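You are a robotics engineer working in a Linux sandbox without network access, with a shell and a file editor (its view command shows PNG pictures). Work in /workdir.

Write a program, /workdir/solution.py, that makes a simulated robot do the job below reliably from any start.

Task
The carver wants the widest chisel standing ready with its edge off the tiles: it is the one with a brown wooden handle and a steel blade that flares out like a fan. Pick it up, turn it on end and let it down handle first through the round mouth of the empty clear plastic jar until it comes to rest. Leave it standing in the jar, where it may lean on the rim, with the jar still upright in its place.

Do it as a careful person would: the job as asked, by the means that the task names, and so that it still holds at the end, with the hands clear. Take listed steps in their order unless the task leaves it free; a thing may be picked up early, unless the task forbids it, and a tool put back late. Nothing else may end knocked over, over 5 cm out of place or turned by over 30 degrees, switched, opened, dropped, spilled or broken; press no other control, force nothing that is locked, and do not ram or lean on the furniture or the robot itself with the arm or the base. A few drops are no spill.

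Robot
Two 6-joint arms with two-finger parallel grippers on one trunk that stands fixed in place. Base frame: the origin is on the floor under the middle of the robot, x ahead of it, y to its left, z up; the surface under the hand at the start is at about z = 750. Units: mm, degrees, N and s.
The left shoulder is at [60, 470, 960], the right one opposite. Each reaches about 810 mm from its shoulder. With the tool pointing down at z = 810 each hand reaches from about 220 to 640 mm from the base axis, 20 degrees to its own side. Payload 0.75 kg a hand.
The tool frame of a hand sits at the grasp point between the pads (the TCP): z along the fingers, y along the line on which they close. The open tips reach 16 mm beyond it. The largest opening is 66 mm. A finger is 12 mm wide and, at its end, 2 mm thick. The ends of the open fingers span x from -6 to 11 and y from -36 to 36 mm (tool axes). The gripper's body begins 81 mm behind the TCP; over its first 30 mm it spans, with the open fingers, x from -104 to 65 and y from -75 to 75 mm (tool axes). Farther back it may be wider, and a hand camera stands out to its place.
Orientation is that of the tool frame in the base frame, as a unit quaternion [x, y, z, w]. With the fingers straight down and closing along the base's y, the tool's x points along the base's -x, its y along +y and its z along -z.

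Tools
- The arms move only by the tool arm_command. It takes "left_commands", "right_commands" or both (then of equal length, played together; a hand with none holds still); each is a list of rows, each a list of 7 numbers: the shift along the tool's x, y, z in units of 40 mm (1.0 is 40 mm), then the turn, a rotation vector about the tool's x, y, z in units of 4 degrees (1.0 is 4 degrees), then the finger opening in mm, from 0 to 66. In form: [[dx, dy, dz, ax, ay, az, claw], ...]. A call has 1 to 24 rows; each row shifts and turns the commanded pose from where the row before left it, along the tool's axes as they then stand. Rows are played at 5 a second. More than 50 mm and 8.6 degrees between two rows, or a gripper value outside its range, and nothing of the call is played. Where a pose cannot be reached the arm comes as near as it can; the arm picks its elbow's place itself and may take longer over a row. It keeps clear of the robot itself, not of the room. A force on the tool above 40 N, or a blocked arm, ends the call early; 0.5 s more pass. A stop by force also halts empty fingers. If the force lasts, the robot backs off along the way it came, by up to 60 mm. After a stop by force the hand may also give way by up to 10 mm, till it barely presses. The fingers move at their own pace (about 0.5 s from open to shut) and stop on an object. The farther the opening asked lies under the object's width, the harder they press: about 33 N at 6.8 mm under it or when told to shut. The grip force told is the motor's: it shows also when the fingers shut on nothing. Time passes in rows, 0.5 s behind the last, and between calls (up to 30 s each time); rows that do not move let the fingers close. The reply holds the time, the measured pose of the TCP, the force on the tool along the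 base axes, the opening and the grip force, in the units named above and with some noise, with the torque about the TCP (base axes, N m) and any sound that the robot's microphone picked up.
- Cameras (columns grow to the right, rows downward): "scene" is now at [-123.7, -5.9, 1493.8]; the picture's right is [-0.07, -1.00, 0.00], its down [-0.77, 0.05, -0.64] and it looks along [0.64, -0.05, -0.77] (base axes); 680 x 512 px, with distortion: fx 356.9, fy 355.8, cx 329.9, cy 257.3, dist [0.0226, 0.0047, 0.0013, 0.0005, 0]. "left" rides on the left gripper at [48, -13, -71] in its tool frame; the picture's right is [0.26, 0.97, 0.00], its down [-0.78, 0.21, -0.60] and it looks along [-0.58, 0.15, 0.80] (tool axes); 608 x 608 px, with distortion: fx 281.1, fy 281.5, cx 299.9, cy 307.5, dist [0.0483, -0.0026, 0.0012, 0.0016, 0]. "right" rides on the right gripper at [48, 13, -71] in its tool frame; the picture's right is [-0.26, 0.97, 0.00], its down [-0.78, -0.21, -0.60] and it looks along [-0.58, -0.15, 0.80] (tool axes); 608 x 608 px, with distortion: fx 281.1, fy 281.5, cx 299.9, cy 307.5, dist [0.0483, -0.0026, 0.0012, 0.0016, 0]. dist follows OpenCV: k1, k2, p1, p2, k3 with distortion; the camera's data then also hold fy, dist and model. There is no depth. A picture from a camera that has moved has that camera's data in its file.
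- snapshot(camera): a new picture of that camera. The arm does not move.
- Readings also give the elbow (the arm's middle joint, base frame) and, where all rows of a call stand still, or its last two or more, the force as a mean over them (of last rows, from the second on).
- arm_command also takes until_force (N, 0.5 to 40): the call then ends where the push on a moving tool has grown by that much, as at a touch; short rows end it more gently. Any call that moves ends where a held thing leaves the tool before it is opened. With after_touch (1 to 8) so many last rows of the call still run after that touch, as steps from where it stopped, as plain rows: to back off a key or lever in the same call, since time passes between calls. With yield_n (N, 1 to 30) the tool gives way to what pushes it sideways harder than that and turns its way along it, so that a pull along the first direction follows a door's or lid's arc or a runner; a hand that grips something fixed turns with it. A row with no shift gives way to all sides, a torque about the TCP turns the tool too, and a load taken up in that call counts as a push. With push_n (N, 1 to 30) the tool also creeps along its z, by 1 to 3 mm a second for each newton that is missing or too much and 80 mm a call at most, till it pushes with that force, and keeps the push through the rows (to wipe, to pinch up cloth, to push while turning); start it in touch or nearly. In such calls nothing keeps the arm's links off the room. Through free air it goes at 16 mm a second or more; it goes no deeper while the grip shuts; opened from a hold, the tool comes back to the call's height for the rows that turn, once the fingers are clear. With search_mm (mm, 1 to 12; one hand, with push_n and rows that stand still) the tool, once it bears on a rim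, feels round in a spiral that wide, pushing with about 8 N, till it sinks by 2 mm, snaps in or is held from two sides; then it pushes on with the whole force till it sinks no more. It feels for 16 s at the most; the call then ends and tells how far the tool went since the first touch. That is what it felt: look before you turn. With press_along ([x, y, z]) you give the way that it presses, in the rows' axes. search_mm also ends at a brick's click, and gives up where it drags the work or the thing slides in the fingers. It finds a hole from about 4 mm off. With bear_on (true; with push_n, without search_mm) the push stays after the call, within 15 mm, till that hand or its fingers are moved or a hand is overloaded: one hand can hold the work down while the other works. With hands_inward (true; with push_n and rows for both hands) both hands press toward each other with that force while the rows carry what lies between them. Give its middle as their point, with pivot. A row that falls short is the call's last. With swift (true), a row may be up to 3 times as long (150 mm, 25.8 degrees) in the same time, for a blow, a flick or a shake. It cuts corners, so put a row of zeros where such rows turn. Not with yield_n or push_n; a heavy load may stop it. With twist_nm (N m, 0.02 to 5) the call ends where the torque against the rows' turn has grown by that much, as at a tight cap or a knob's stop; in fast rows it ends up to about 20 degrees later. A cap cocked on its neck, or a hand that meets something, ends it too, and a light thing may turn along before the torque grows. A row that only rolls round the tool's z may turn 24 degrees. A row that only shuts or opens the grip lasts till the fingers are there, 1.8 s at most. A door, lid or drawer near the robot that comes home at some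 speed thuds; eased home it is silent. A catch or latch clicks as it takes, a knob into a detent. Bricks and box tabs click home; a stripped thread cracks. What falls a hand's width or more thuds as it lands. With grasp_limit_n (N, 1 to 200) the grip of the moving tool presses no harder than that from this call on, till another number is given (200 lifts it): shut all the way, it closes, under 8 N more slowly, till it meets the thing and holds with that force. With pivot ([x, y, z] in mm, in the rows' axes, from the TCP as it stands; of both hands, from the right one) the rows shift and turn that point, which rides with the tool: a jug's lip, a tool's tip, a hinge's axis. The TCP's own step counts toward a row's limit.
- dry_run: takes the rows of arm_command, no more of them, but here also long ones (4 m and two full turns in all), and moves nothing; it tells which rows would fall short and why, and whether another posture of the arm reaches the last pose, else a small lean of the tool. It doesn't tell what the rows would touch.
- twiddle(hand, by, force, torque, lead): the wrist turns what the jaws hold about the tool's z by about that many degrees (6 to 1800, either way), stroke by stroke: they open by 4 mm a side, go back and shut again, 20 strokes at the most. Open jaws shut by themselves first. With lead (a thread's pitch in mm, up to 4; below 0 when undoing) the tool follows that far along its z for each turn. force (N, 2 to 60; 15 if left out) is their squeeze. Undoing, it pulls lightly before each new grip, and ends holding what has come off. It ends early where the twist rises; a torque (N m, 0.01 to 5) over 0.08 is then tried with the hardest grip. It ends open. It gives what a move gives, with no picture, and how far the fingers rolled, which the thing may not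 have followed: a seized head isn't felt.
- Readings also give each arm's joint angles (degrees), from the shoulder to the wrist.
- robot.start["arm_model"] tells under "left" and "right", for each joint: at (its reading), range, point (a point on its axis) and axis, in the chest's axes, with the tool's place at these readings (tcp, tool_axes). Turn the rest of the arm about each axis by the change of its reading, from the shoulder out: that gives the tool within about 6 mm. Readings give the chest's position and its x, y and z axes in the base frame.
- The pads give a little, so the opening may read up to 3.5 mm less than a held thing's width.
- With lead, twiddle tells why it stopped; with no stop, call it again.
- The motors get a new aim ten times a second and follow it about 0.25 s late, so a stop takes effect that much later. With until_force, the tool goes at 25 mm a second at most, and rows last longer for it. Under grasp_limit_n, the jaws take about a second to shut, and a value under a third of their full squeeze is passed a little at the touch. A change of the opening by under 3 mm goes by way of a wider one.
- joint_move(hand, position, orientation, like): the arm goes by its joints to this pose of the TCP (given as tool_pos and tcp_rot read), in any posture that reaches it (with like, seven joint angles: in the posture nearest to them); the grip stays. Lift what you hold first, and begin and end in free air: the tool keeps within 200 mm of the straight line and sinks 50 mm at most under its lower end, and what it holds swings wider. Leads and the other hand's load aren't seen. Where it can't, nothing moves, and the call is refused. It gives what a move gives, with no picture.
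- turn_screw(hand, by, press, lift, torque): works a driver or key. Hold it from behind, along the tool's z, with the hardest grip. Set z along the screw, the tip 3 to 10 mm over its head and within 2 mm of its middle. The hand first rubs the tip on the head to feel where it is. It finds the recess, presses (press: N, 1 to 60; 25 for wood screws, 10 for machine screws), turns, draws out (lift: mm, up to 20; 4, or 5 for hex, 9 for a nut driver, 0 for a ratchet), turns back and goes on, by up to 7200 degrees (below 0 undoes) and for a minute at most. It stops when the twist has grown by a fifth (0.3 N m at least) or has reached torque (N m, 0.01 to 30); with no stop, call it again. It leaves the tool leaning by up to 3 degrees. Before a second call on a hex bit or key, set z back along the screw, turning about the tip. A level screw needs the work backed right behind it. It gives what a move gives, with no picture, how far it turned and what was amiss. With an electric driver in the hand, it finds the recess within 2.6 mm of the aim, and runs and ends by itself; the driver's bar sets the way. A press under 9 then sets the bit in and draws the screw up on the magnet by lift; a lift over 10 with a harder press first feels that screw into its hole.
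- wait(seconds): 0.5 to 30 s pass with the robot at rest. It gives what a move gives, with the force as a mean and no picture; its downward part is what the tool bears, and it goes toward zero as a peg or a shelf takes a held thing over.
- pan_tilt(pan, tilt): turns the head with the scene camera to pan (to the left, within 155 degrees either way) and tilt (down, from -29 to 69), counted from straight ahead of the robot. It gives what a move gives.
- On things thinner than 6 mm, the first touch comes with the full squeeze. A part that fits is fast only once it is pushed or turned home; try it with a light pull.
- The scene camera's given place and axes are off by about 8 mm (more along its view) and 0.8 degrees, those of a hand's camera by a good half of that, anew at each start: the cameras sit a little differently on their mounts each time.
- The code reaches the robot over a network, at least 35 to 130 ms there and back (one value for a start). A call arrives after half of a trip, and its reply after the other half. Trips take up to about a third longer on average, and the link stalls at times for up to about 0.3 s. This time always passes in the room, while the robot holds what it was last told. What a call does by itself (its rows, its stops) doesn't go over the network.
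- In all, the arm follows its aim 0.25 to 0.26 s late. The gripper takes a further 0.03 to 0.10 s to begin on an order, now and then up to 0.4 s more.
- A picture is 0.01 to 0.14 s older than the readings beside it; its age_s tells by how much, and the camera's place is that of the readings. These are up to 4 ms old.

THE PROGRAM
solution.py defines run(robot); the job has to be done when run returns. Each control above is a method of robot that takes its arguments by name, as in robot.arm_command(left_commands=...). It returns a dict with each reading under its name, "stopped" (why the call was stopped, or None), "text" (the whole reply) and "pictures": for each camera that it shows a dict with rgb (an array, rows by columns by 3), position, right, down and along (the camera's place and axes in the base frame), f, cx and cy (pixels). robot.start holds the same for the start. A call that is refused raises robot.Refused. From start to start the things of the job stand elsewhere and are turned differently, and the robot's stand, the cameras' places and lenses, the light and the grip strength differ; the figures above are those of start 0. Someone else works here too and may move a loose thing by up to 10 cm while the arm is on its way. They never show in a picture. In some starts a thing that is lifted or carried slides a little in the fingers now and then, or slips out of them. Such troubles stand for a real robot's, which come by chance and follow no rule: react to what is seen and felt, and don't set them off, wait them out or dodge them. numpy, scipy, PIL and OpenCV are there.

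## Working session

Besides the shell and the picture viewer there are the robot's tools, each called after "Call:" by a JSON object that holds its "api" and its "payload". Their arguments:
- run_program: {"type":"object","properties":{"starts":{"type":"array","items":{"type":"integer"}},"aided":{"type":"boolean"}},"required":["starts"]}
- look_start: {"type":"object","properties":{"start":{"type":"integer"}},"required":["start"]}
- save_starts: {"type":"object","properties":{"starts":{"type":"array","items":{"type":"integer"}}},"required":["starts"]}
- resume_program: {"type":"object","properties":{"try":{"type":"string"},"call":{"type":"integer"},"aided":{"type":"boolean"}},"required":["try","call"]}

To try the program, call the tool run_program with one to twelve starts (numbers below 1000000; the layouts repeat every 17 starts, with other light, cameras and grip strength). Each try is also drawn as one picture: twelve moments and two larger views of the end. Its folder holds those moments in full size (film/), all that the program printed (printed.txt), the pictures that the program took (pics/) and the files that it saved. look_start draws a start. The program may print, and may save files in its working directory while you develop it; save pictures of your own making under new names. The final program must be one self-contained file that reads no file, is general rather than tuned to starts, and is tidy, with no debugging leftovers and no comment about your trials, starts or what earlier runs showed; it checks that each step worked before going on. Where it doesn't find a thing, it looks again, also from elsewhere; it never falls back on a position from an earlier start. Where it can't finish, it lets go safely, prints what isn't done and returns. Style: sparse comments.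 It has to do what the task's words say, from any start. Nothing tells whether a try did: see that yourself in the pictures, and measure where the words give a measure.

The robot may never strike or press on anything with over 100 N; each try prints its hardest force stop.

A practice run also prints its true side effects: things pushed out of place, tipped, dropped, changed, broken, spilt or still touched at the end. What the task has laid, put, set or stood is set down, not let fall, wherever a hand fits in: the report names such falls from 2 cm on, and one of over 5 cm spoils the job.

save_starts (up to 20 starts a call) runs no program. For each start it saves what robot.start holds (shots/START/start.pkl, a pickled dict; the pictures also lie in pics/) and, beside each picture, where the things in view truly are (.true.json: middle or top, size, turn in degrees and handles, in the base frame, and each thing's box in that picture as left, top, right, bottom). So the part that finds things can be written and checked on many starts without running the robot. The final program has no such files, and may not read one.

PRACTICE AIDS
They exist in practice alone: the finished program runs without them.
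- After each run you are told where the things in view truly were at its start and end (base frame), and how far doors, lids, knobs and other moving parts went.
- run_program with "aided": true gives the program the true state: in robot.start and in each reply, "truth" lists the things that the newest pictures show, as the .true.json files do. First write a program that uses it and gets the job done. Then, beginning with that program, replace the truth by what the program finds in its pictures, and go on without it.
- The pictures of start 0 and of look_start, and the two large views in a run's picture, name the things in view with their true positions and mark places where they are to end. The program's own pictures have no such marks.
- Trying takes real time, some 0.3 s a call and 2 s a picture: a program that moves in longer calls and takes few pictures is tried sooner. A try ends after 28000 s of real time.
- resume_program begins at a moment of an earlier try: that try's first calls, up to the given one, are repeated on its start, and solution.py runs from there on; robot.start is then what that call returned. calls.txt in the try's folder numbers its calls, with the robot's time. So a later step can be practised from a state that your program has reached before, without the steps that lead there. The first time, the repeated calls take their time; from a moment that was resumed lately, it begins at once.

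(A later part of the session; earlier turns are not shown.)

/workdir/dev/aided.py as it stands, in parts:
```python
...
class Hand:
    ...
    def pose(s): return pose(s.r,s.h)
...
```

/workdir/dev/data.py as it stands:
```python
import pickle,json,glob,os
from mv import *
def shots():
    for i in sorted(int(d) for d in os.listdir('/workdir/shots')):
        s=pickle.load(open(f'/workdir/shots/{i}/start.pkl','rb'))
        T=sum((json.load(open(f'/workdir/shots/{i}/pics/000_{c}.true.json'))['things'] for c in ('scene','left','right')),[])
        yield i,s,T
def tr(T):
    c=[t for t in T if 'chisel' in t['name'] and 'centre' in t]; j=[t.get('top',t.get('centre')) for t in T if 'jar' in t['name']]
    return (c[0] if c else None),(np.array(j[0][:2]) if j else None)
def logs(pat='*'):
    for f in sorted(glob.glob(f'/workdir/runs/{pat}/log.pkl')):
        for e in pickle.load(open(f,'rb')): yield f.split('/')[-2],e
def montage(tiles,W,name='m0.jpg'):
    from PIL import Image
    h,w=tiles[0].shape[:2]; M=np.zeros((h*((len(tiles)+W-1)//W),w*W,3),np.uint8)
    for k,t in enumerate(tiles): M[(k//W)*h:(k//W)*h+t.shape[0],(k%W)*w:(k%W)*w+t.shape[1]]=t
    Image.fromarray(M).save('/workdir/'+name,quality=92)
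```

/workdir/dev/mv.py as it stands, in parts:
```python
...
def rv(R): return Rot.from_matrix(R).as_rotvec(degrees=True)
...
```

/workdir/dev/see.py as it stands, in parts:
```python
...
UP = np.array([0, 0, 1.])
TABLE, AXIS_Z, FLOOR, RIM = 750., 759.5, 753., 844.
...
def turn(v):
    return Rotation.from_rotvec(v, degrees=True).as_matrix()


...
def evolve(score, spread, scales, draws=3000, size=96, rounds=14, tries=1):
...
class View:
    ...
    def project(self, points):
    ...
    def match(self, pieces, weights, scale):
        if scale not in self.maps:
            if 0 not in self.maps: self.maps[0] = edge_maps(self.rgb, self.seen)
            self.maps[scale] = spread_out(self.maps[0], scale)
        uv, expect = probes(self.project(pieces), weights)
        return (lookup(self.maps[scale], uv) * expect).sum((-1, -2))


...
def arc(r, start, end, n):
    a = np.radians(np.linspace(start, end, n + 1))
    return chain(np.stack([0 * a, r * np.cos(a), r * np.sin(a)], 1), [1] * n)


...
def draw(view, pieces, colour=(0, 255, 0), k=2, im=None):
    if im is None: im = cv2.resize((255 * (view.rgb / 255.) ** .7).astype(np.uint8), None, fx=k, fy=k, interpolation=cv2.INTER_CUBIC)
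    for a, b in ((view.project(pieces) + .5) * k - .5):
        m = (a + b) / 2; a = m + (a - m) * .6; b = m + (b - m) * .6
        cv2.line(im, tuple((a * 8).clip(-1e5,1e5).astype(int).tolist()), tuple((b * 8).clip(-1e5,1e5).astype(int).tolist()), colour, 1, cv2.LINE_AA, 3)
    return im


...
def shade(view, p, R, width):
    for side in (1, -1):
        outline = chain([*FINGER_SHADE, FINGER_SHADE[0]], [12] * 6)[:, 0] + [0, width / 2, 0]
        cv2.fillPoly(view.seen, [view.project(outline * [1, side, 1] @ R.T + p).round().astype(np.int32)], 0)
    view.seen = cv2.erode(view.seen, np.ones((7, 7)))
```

View /workdir/m0.jpg

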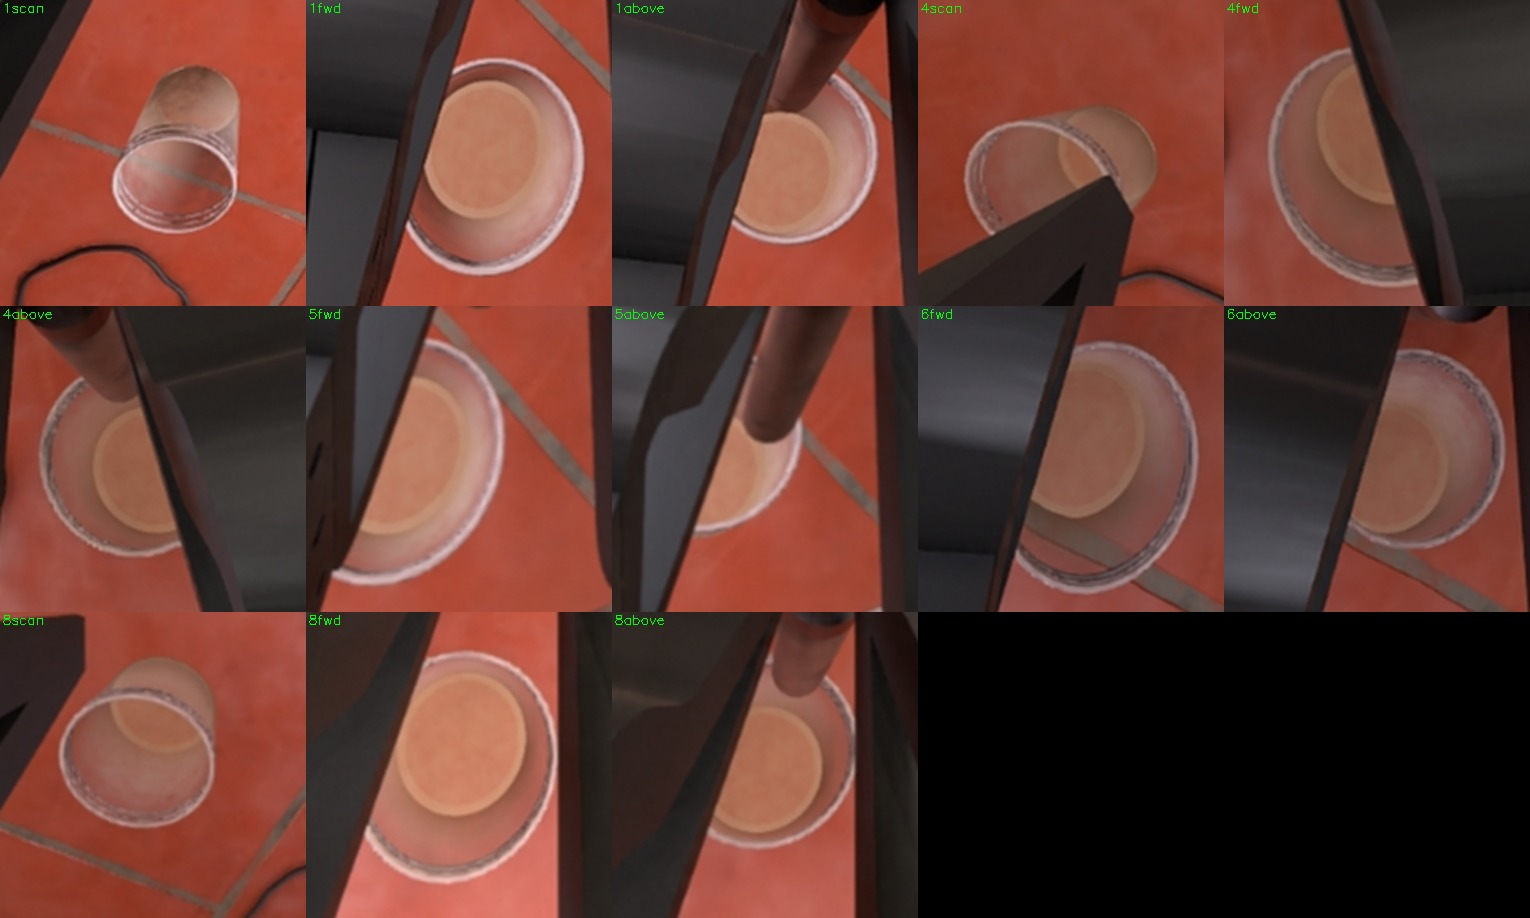

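```bash
cd /workdir/dev; cat >> see.py <<'E'


JP = dict(ro=36., ri=33., rb=35., zb=-90., zo=0.)
def jar_model(P=JP):
    g = type('g', (), P)
    ring = lambda r, z, a, b, n: arc(r, a, b, n)[..., [1, 2, 0]] + [0, 0, z]
    parts = [(ring(g.ro, g.zo, 0, 360, 24), 1, 1), (ring(g.ri, 0, 360, 0, 24), .6, .6), (ring(g.rb, g.zb, 0, 360, 24), .8, .8)]
    return np.concatenate([p[0] for p in parts]), np.concatenate([np.tile(p[1:], (len(p[0]), 1)) for p in parts])


JAR = list(jar_model())


def jar_outline(mouth, axes):
    return np.moveaxis(np.tensordot(axes, JAR[0], (-1, -1)), -3, -1) + mouth[..., None, None, :]


def fit_jar(view, mouth, spread, scales, draws=3000, prior=.002, tries=1):
    spread = np.array(spread, float)
    def placed(X):
        return mouth + X[..., :3], turn(X[..., [3, 4, 4]] * [1, 1, 0])
    def score(X, scale):
        return view.match(jar_outline(*placed(X)), JAR[1], scale) - prior * ((X / spread) ** 2).sum(1)
    x, s = evolve(score, spread, scales, draws, 72, 14, tries)
    return (*placed(x), s)
E
cat > t18.py <<'E'
from data import *
from see import *
np.set_printoptions(precision=1,suppress=True,linewidth=220)
MT=pickle.load(open('mounts.pkl','rb')); F=[]
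for d,e in logs('006*'):
    h=e['cam']; c,j=tr(e['truth'])
    if h!='scene' and e['tag'] in ('scan','fwd','fwd25','above','in') and j is not None:
        p,R=pose(e['r'],h); v=View(e['pic']); v.at+=R@MT[d]; shade(v,p,R,e['r'][h+'_grip_width'])
        F.append([v,*fit_jar(v,np.r_[j,RIM],[14,14,8,3,3],(4,2,.8),tries=2),d,e['tag'],j])
P=dict(JP); keys=['ro','rb','zo']
for it in range(4):
    G=[f for f in F if f[3]>.45]
    def f(x):
        JAR[:]=jar_model({**P,**dict(zip(keys,x))})
        return -np.mean([q[0].match(jar_outline(q[1],q[2]),JAR[1],.8) for q in G])
    x0=np.array([P[k] for k in keys])
    for k in range(len(keys)):
        ds=np.linspace(-3,3,31); x0[k]+=ds[np.argmin([f(x0+np.eye(len(keys))[k]*d) for d in ds])]
    s=f(x0); P.update(zip(keys,x0.round(2))); print(len(G),{k:float(v) for k,v in P.items()},s)
    for q in F: q[1:4]=fit_jar(q[0],np.r_[q[6],RIM],[14,14,8,3,3],(4,2,.8),tries=2)
tiles=[]
for v,m,A,s,d,tag,j in F:
    print(d,tag,round(s,2),m-np.r_[j,RIM],rv(A))
    x,y=v.project(m-UP*25).round().astype(int)
    tiles.append(cv2.getRectSubPix(draw(v,jar_outline(m,A),k=1.5),(250,250),(x*1.5,y*1.5)))
montage(tiles[:24],6)
E
python t18.py
```

```text
15 {'ro': 36.0, 'ri': 33.0, 'rb': 35.0, 'zb': -90.0, 'zo': 0.0} -0.6528957634691934
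15 {'ro': 36.0, 'ri': 33.0, 'rb': 35.0, 'zb': -90.0, 'zo': 0.0} -0.6528957634691934
15 {'ro': 36.0, 'ri': 33.0, 'rb': 35.0, 'zb': -90.0, 'zo': 0.0} -0.6528957634691934
15 {'ro': 36.0, 'ri': 33.0, 'rb': 35.0, 'zb': -90.0, 'zo': 0.0} -0.6528957634691934
006_start1 scan 0.87 [ 1.2 24.9 18.2] [-2.2 -3.9  0. ]
006_start1 fwd 0.65 [ -7.7 -12.8   2.2] [-2.3 -2.7  0. ]
006_start1 fwd25 0.47 [ -8.4 -22.1 -30.3] [1.2 4.  0. ]
006_start1 above 0.54 [-5.6 -6.9 19.3] [-12.8   2.6   0. ]
006_start1 in 0.27 [ -6.2 -12.9 -31.3] [-10.6  -0.3   0. ]
006_start2 fwd 0.28 [ -3.4   5.7 -13. ] [-1.5 -6.1  0. ]
006_start4 scan 0.67 [ 4.9  9.7 23.3] [-3.  -5.5  0. ]
006_start4 fwd 0.46 [ 3.8 -0.6 19.9] [-4.7  1.2  0. ]
006_start4 fwd25 0.59 [ 0.9  2.  28. ] [ 1.5 -5.6  0. ]
006_start4 above 0.47 [ 1.4  6.4 25.1] [ 0.5 -7.7  0. ]
006_start4 in 0.31 [ 10.   15.3 -22. ] [ 0.5 -4.4  0. ]
006_start5 fwd 0.62 [ 9.7 20.  19. ] [-6.5  4.1  0. ]
006_start5 fwd25 0.43 [ 7.4 20.1 -0.8] [-2.7  2.3  0. ]
006_start5 above 0.36 [ 8.3 20.5 -0.4] [-2.  -2.4  0. ]
006_start5 in 0.41 [ 9.9 19.2  5.6] [-4.6 -3.7  0. ]
006_start6 fwd 0.59 [ 0.7 -6.8 30.2] [-7.6 -3.3  0. ]
006_start6 fwd25 0.54 [-2.9 -6.6 26.3] [-7.   1.4  0. ]
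006_start6 above 0.51 [-6.1 -6.3 26.6] [-9.  -0.5  0. ]
006_start6 in 0.42 [-11.6 -12.6  10.8] [-8.9  0.6  0. ]
006_start8 scan 1.0 [-17.2  13.2  22.4] [-2.9  0.5  0. ]
006_start8 fwd 0.71 [ 2.3 -6.1 26.1] [-2.8  0.5  0. ]
006_start8 fwd25 0.67 [ 2.1 -2.  26.1] [-2.7 -1.1  0. ]
006_start8 above 0.41 [ -3.6  -1.2 -28.7] [-0.3  5.1  0. ]
006_start8 in 0.3 [  1.5  -1.7 -23.8] [-5.5  5.2  0. ]
```

View /workdir/m0.jpg

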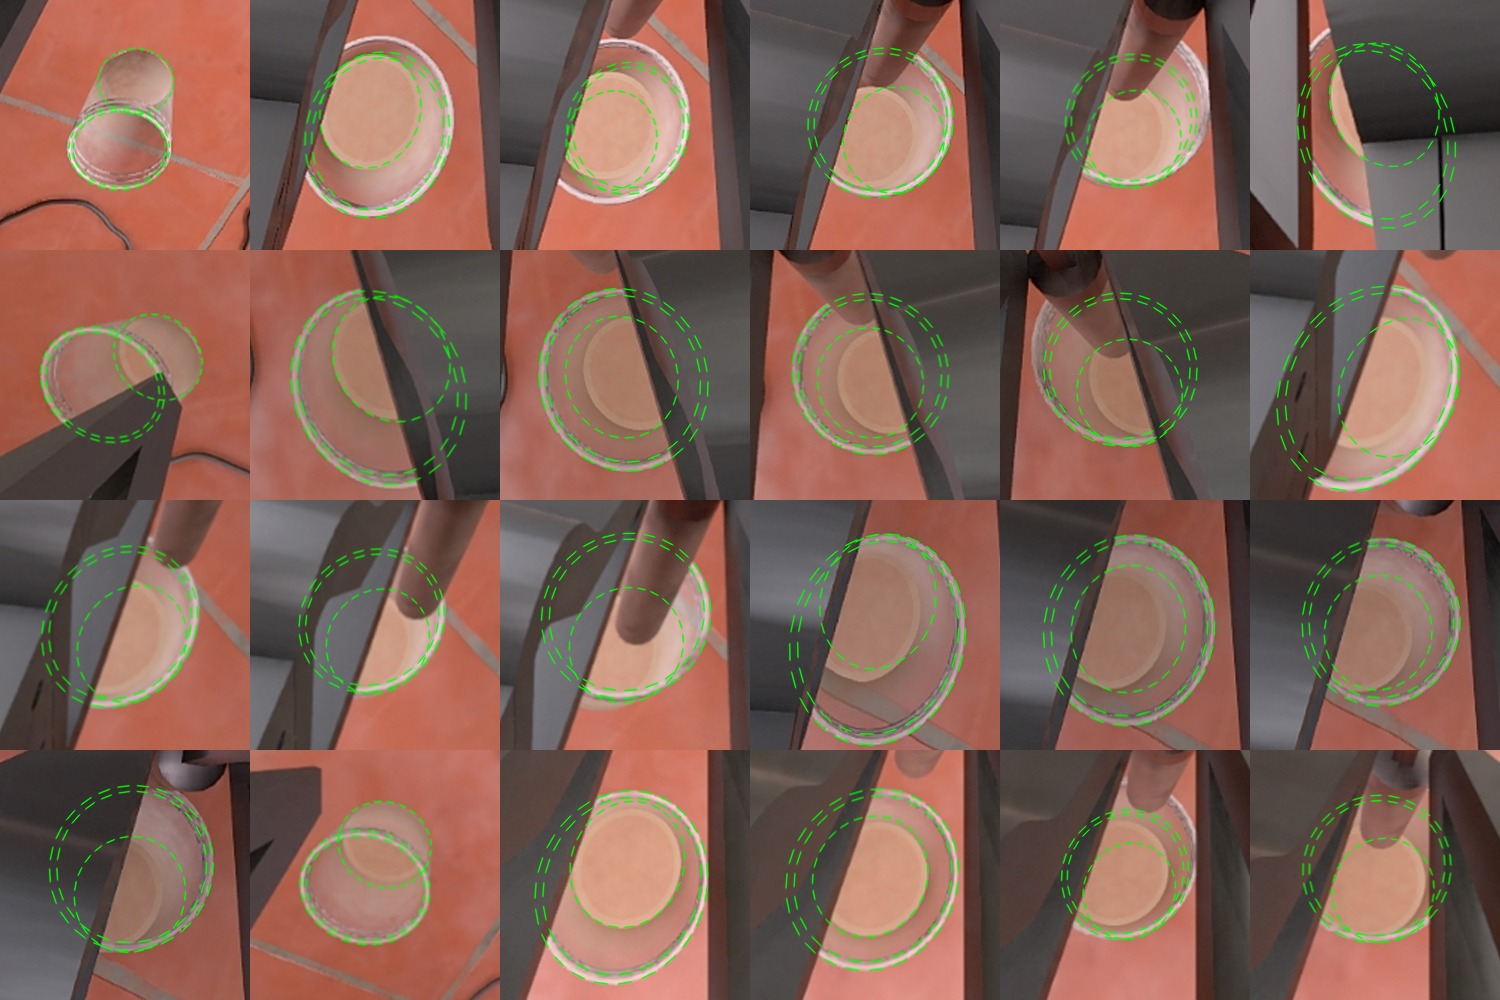

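```bash
cd /workdir/dev; cat > t19.py <<'E'
from data import *
from see import *
np.set_printoptions(precision=1,suppress=True,linewidth=220)
MT=pickle.load(open('mounts.pkl','rb')); F=[]
ring = lambda a, b, n: arc(1, a, b, n)[..., [1, 2, 0]]
for d,e in logs('006*'):
    h=e['cam']; c,j=tr(e['truth'])
    if d[-1]=='1' and e['tag'] in('survey','scan'): print([t for t in e['truth'] if 'jar' in t['name']])
    if h!='scene' and e['tag'] in ('scan','fwd','fwd25') and j is not None:
        p,R=pose(e['r'],h); v=View(e['pic']); v.at+=R@MT[d]; shade(v,p,R,e['r'][h+'_grip_width'])
        sp=np.array([14,14,3,3,2,1,2.])
        def score(X,k):
            A=turn(X[:,[2,3,3]]*[1,1,0]); r=lambda x:x[:,None,None,None]
            E=np.concatenate([ring(0,360,30)*r(40+X[:,4]),ring(360,0,30)*r(37+X[:,4]+X[:,5]),ring(0,360,30)*r(35+X[:,6])-UP*92],1)
            E=np.einsum('nij,nmkj->nmki',A,E)+np.c_[j+X[:,:2],X[:,0]*0+RIM][:,None,None]
            return v.match(E,np.repeat([[1,1],[.6,.6],[.8,.8]],30,0),k)-.002*((X/sp)**2).sum(1)
        x,s=evolve(score,sp,(4,2,.8),6000,96,14,4); print(d,e['tag'],round(s,2),x+[0,0,0,0,40,37+x[4],35])
E
python t19.py
```

```text
[{'name': 'plastic jar', 'top': [480.0, -12.0, 753.0], 'size': [44.0, 44.0], 'yaw': -90.0}]
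[{'name': 'plastic jar', 'top': [480.0, -12.0, 753.0], 'size': [44.0, 44.0], 'yaw': -90.0}, {'name': 'plastic jar', 'centre': [480.0, -12.0, 797.0], 'size': [76.0, 74.0, 94.0], 'yaw': -90.0, 'tilt': 0, 'foot_top_z': [750.0, 844.0]}]
006_start1 scan 0.97 [15.3 13.3 -0.8 -1.8 39.8 35.8 36.8]
006_start1 fwd 0.93 [ -2.4 -12.1  -7.2   4.   40.1  36.1  41.3]
006_start1 fwd25 0.78 [ -2.8 -10.3 -11.1   3.8  39.9  36.6  44.2]
006_start2 fwd 0.3 [ 5.1  0.3  1.4 -1.  41.5 36.9 33.6]
006_start4 scan 0.7 [20.1  0.3 -1.6 -2.2 41.1 37.9 36.3]
006_start4 fwd 0.58 [ 1.9  0.1 -3.5 -0.6 41.  35.3 35.8]
006_start4 fwd25 0.65 [ 3.3  2.   2.  -6.2 41.3 36.7 37.7]
006_start5 fwd 0.62 [ 9.9 21.2 -3.8  3.2 39.3 35.9 42.3]
006_start5 fwd25 0.46 [10.1 21.6 -0.4  3.8 38.7 35.4 36.6]
006_start6 fwd 0.66 [-2.9 -9.  -4.4 -4.5 40.8 35.8 41.5]
006_start6 fwd25 0.64 [ -3.4 -10.  -10.1  -0.2  40.8  36.1  41.6]
006_start8 scan 1.13 [-11.2   3.6  -0.2   2.6  40.1  36.4  35.3]
006_start8 fwd 0.86 [ 1.6 -4.7 -1.7  1.  40.4 35.9 36. ]
006_start8 fwd25 0.77 [ 2.3 -3.7 -1.9  0.6 40.7 37.4 36. ]
```

```bash
cd /workdir/dev; sed -i 's/JP = dict(ro=36., ri=33., rb=35., zb=-90., zo=0.)/JP = dict(ro=40.3, ri=36.2, rb=36., zb=-92., zo=0.)/' see.py; cat >> see.py <<'E'


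def search_jar(view, count=4):
    grid = np.stack(np.meshgrid(np.arange(200, 640, 5.), np.arange(-500, 400, 5.), [RIM]), -1).reshape(-1, 3)
    scale = 1.5 if view.at[2] > 1350 else 3
    score = np.concatenate([view.match(jar_outline(part, np.eye(3)), JAR[1], scale) for part in np.array_split(grid, 8)])
    out = []
    for _ in range(count):
        out.append(grid[score.argmax()])
        score[np.linalg.norm(grid - out[-1], axis=1) < 25] = -1
    return out
E
cat > t20.py <<'E'
from data import *
from see import *
import time
t=time.time(); D=[]
for i,s,T in shots():
    c,j=tr(T); v=View(s['pictures']['scene']); o=''
    for m in search_jar(v,5):
        m,A,s2=fit_jar(v,m,[4,4,4,1,1],(1.5,.7),200)
        e=np.linalg.norm(m[:2]-j) if j is not None else 999; D.append((i,m,s2,e))
        o+=f" {'*' if e<35 else ('~' if e<100 else ' ')}{s2:.2f}"
    if o[1]!='*' or D[-5][2]-max(d[2] for d in D[-4:])<.2: print(i,o,D[-4][1].round())
print(time.time()-t, np.percentile([d[2] for d in D[::5] if d[3]<35],[0,10,50]), np.sort([d[2] for d in D if d[3]>60])[-8:].round(2), np.percentile([d[3] for d in D[::5] if d[3]<35],[50,90,100]))
E
python t20.py
```

```text
8  *0.51  0.33  0.31 ~0.28  0.28 [ 573. -478.  843.]
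103  ~0.35 ~0.28  0.30  0.26  0.26 [484.  82. 846.]
105  *0.86  0.27  0.26  0.26 *0.81 [ 618. -340.  843.]
120  *0.59  0.35  0.28 *0.54  0.29 [ 557. -119.  845.]
76.06074333190918 [0.51207915 0.65715097 0.74739175] [0.43 0.44 0.44 0.44 0.45 0.48 0.49 0.5 ] [12.64453704 20.83042009 29.07914221]
```

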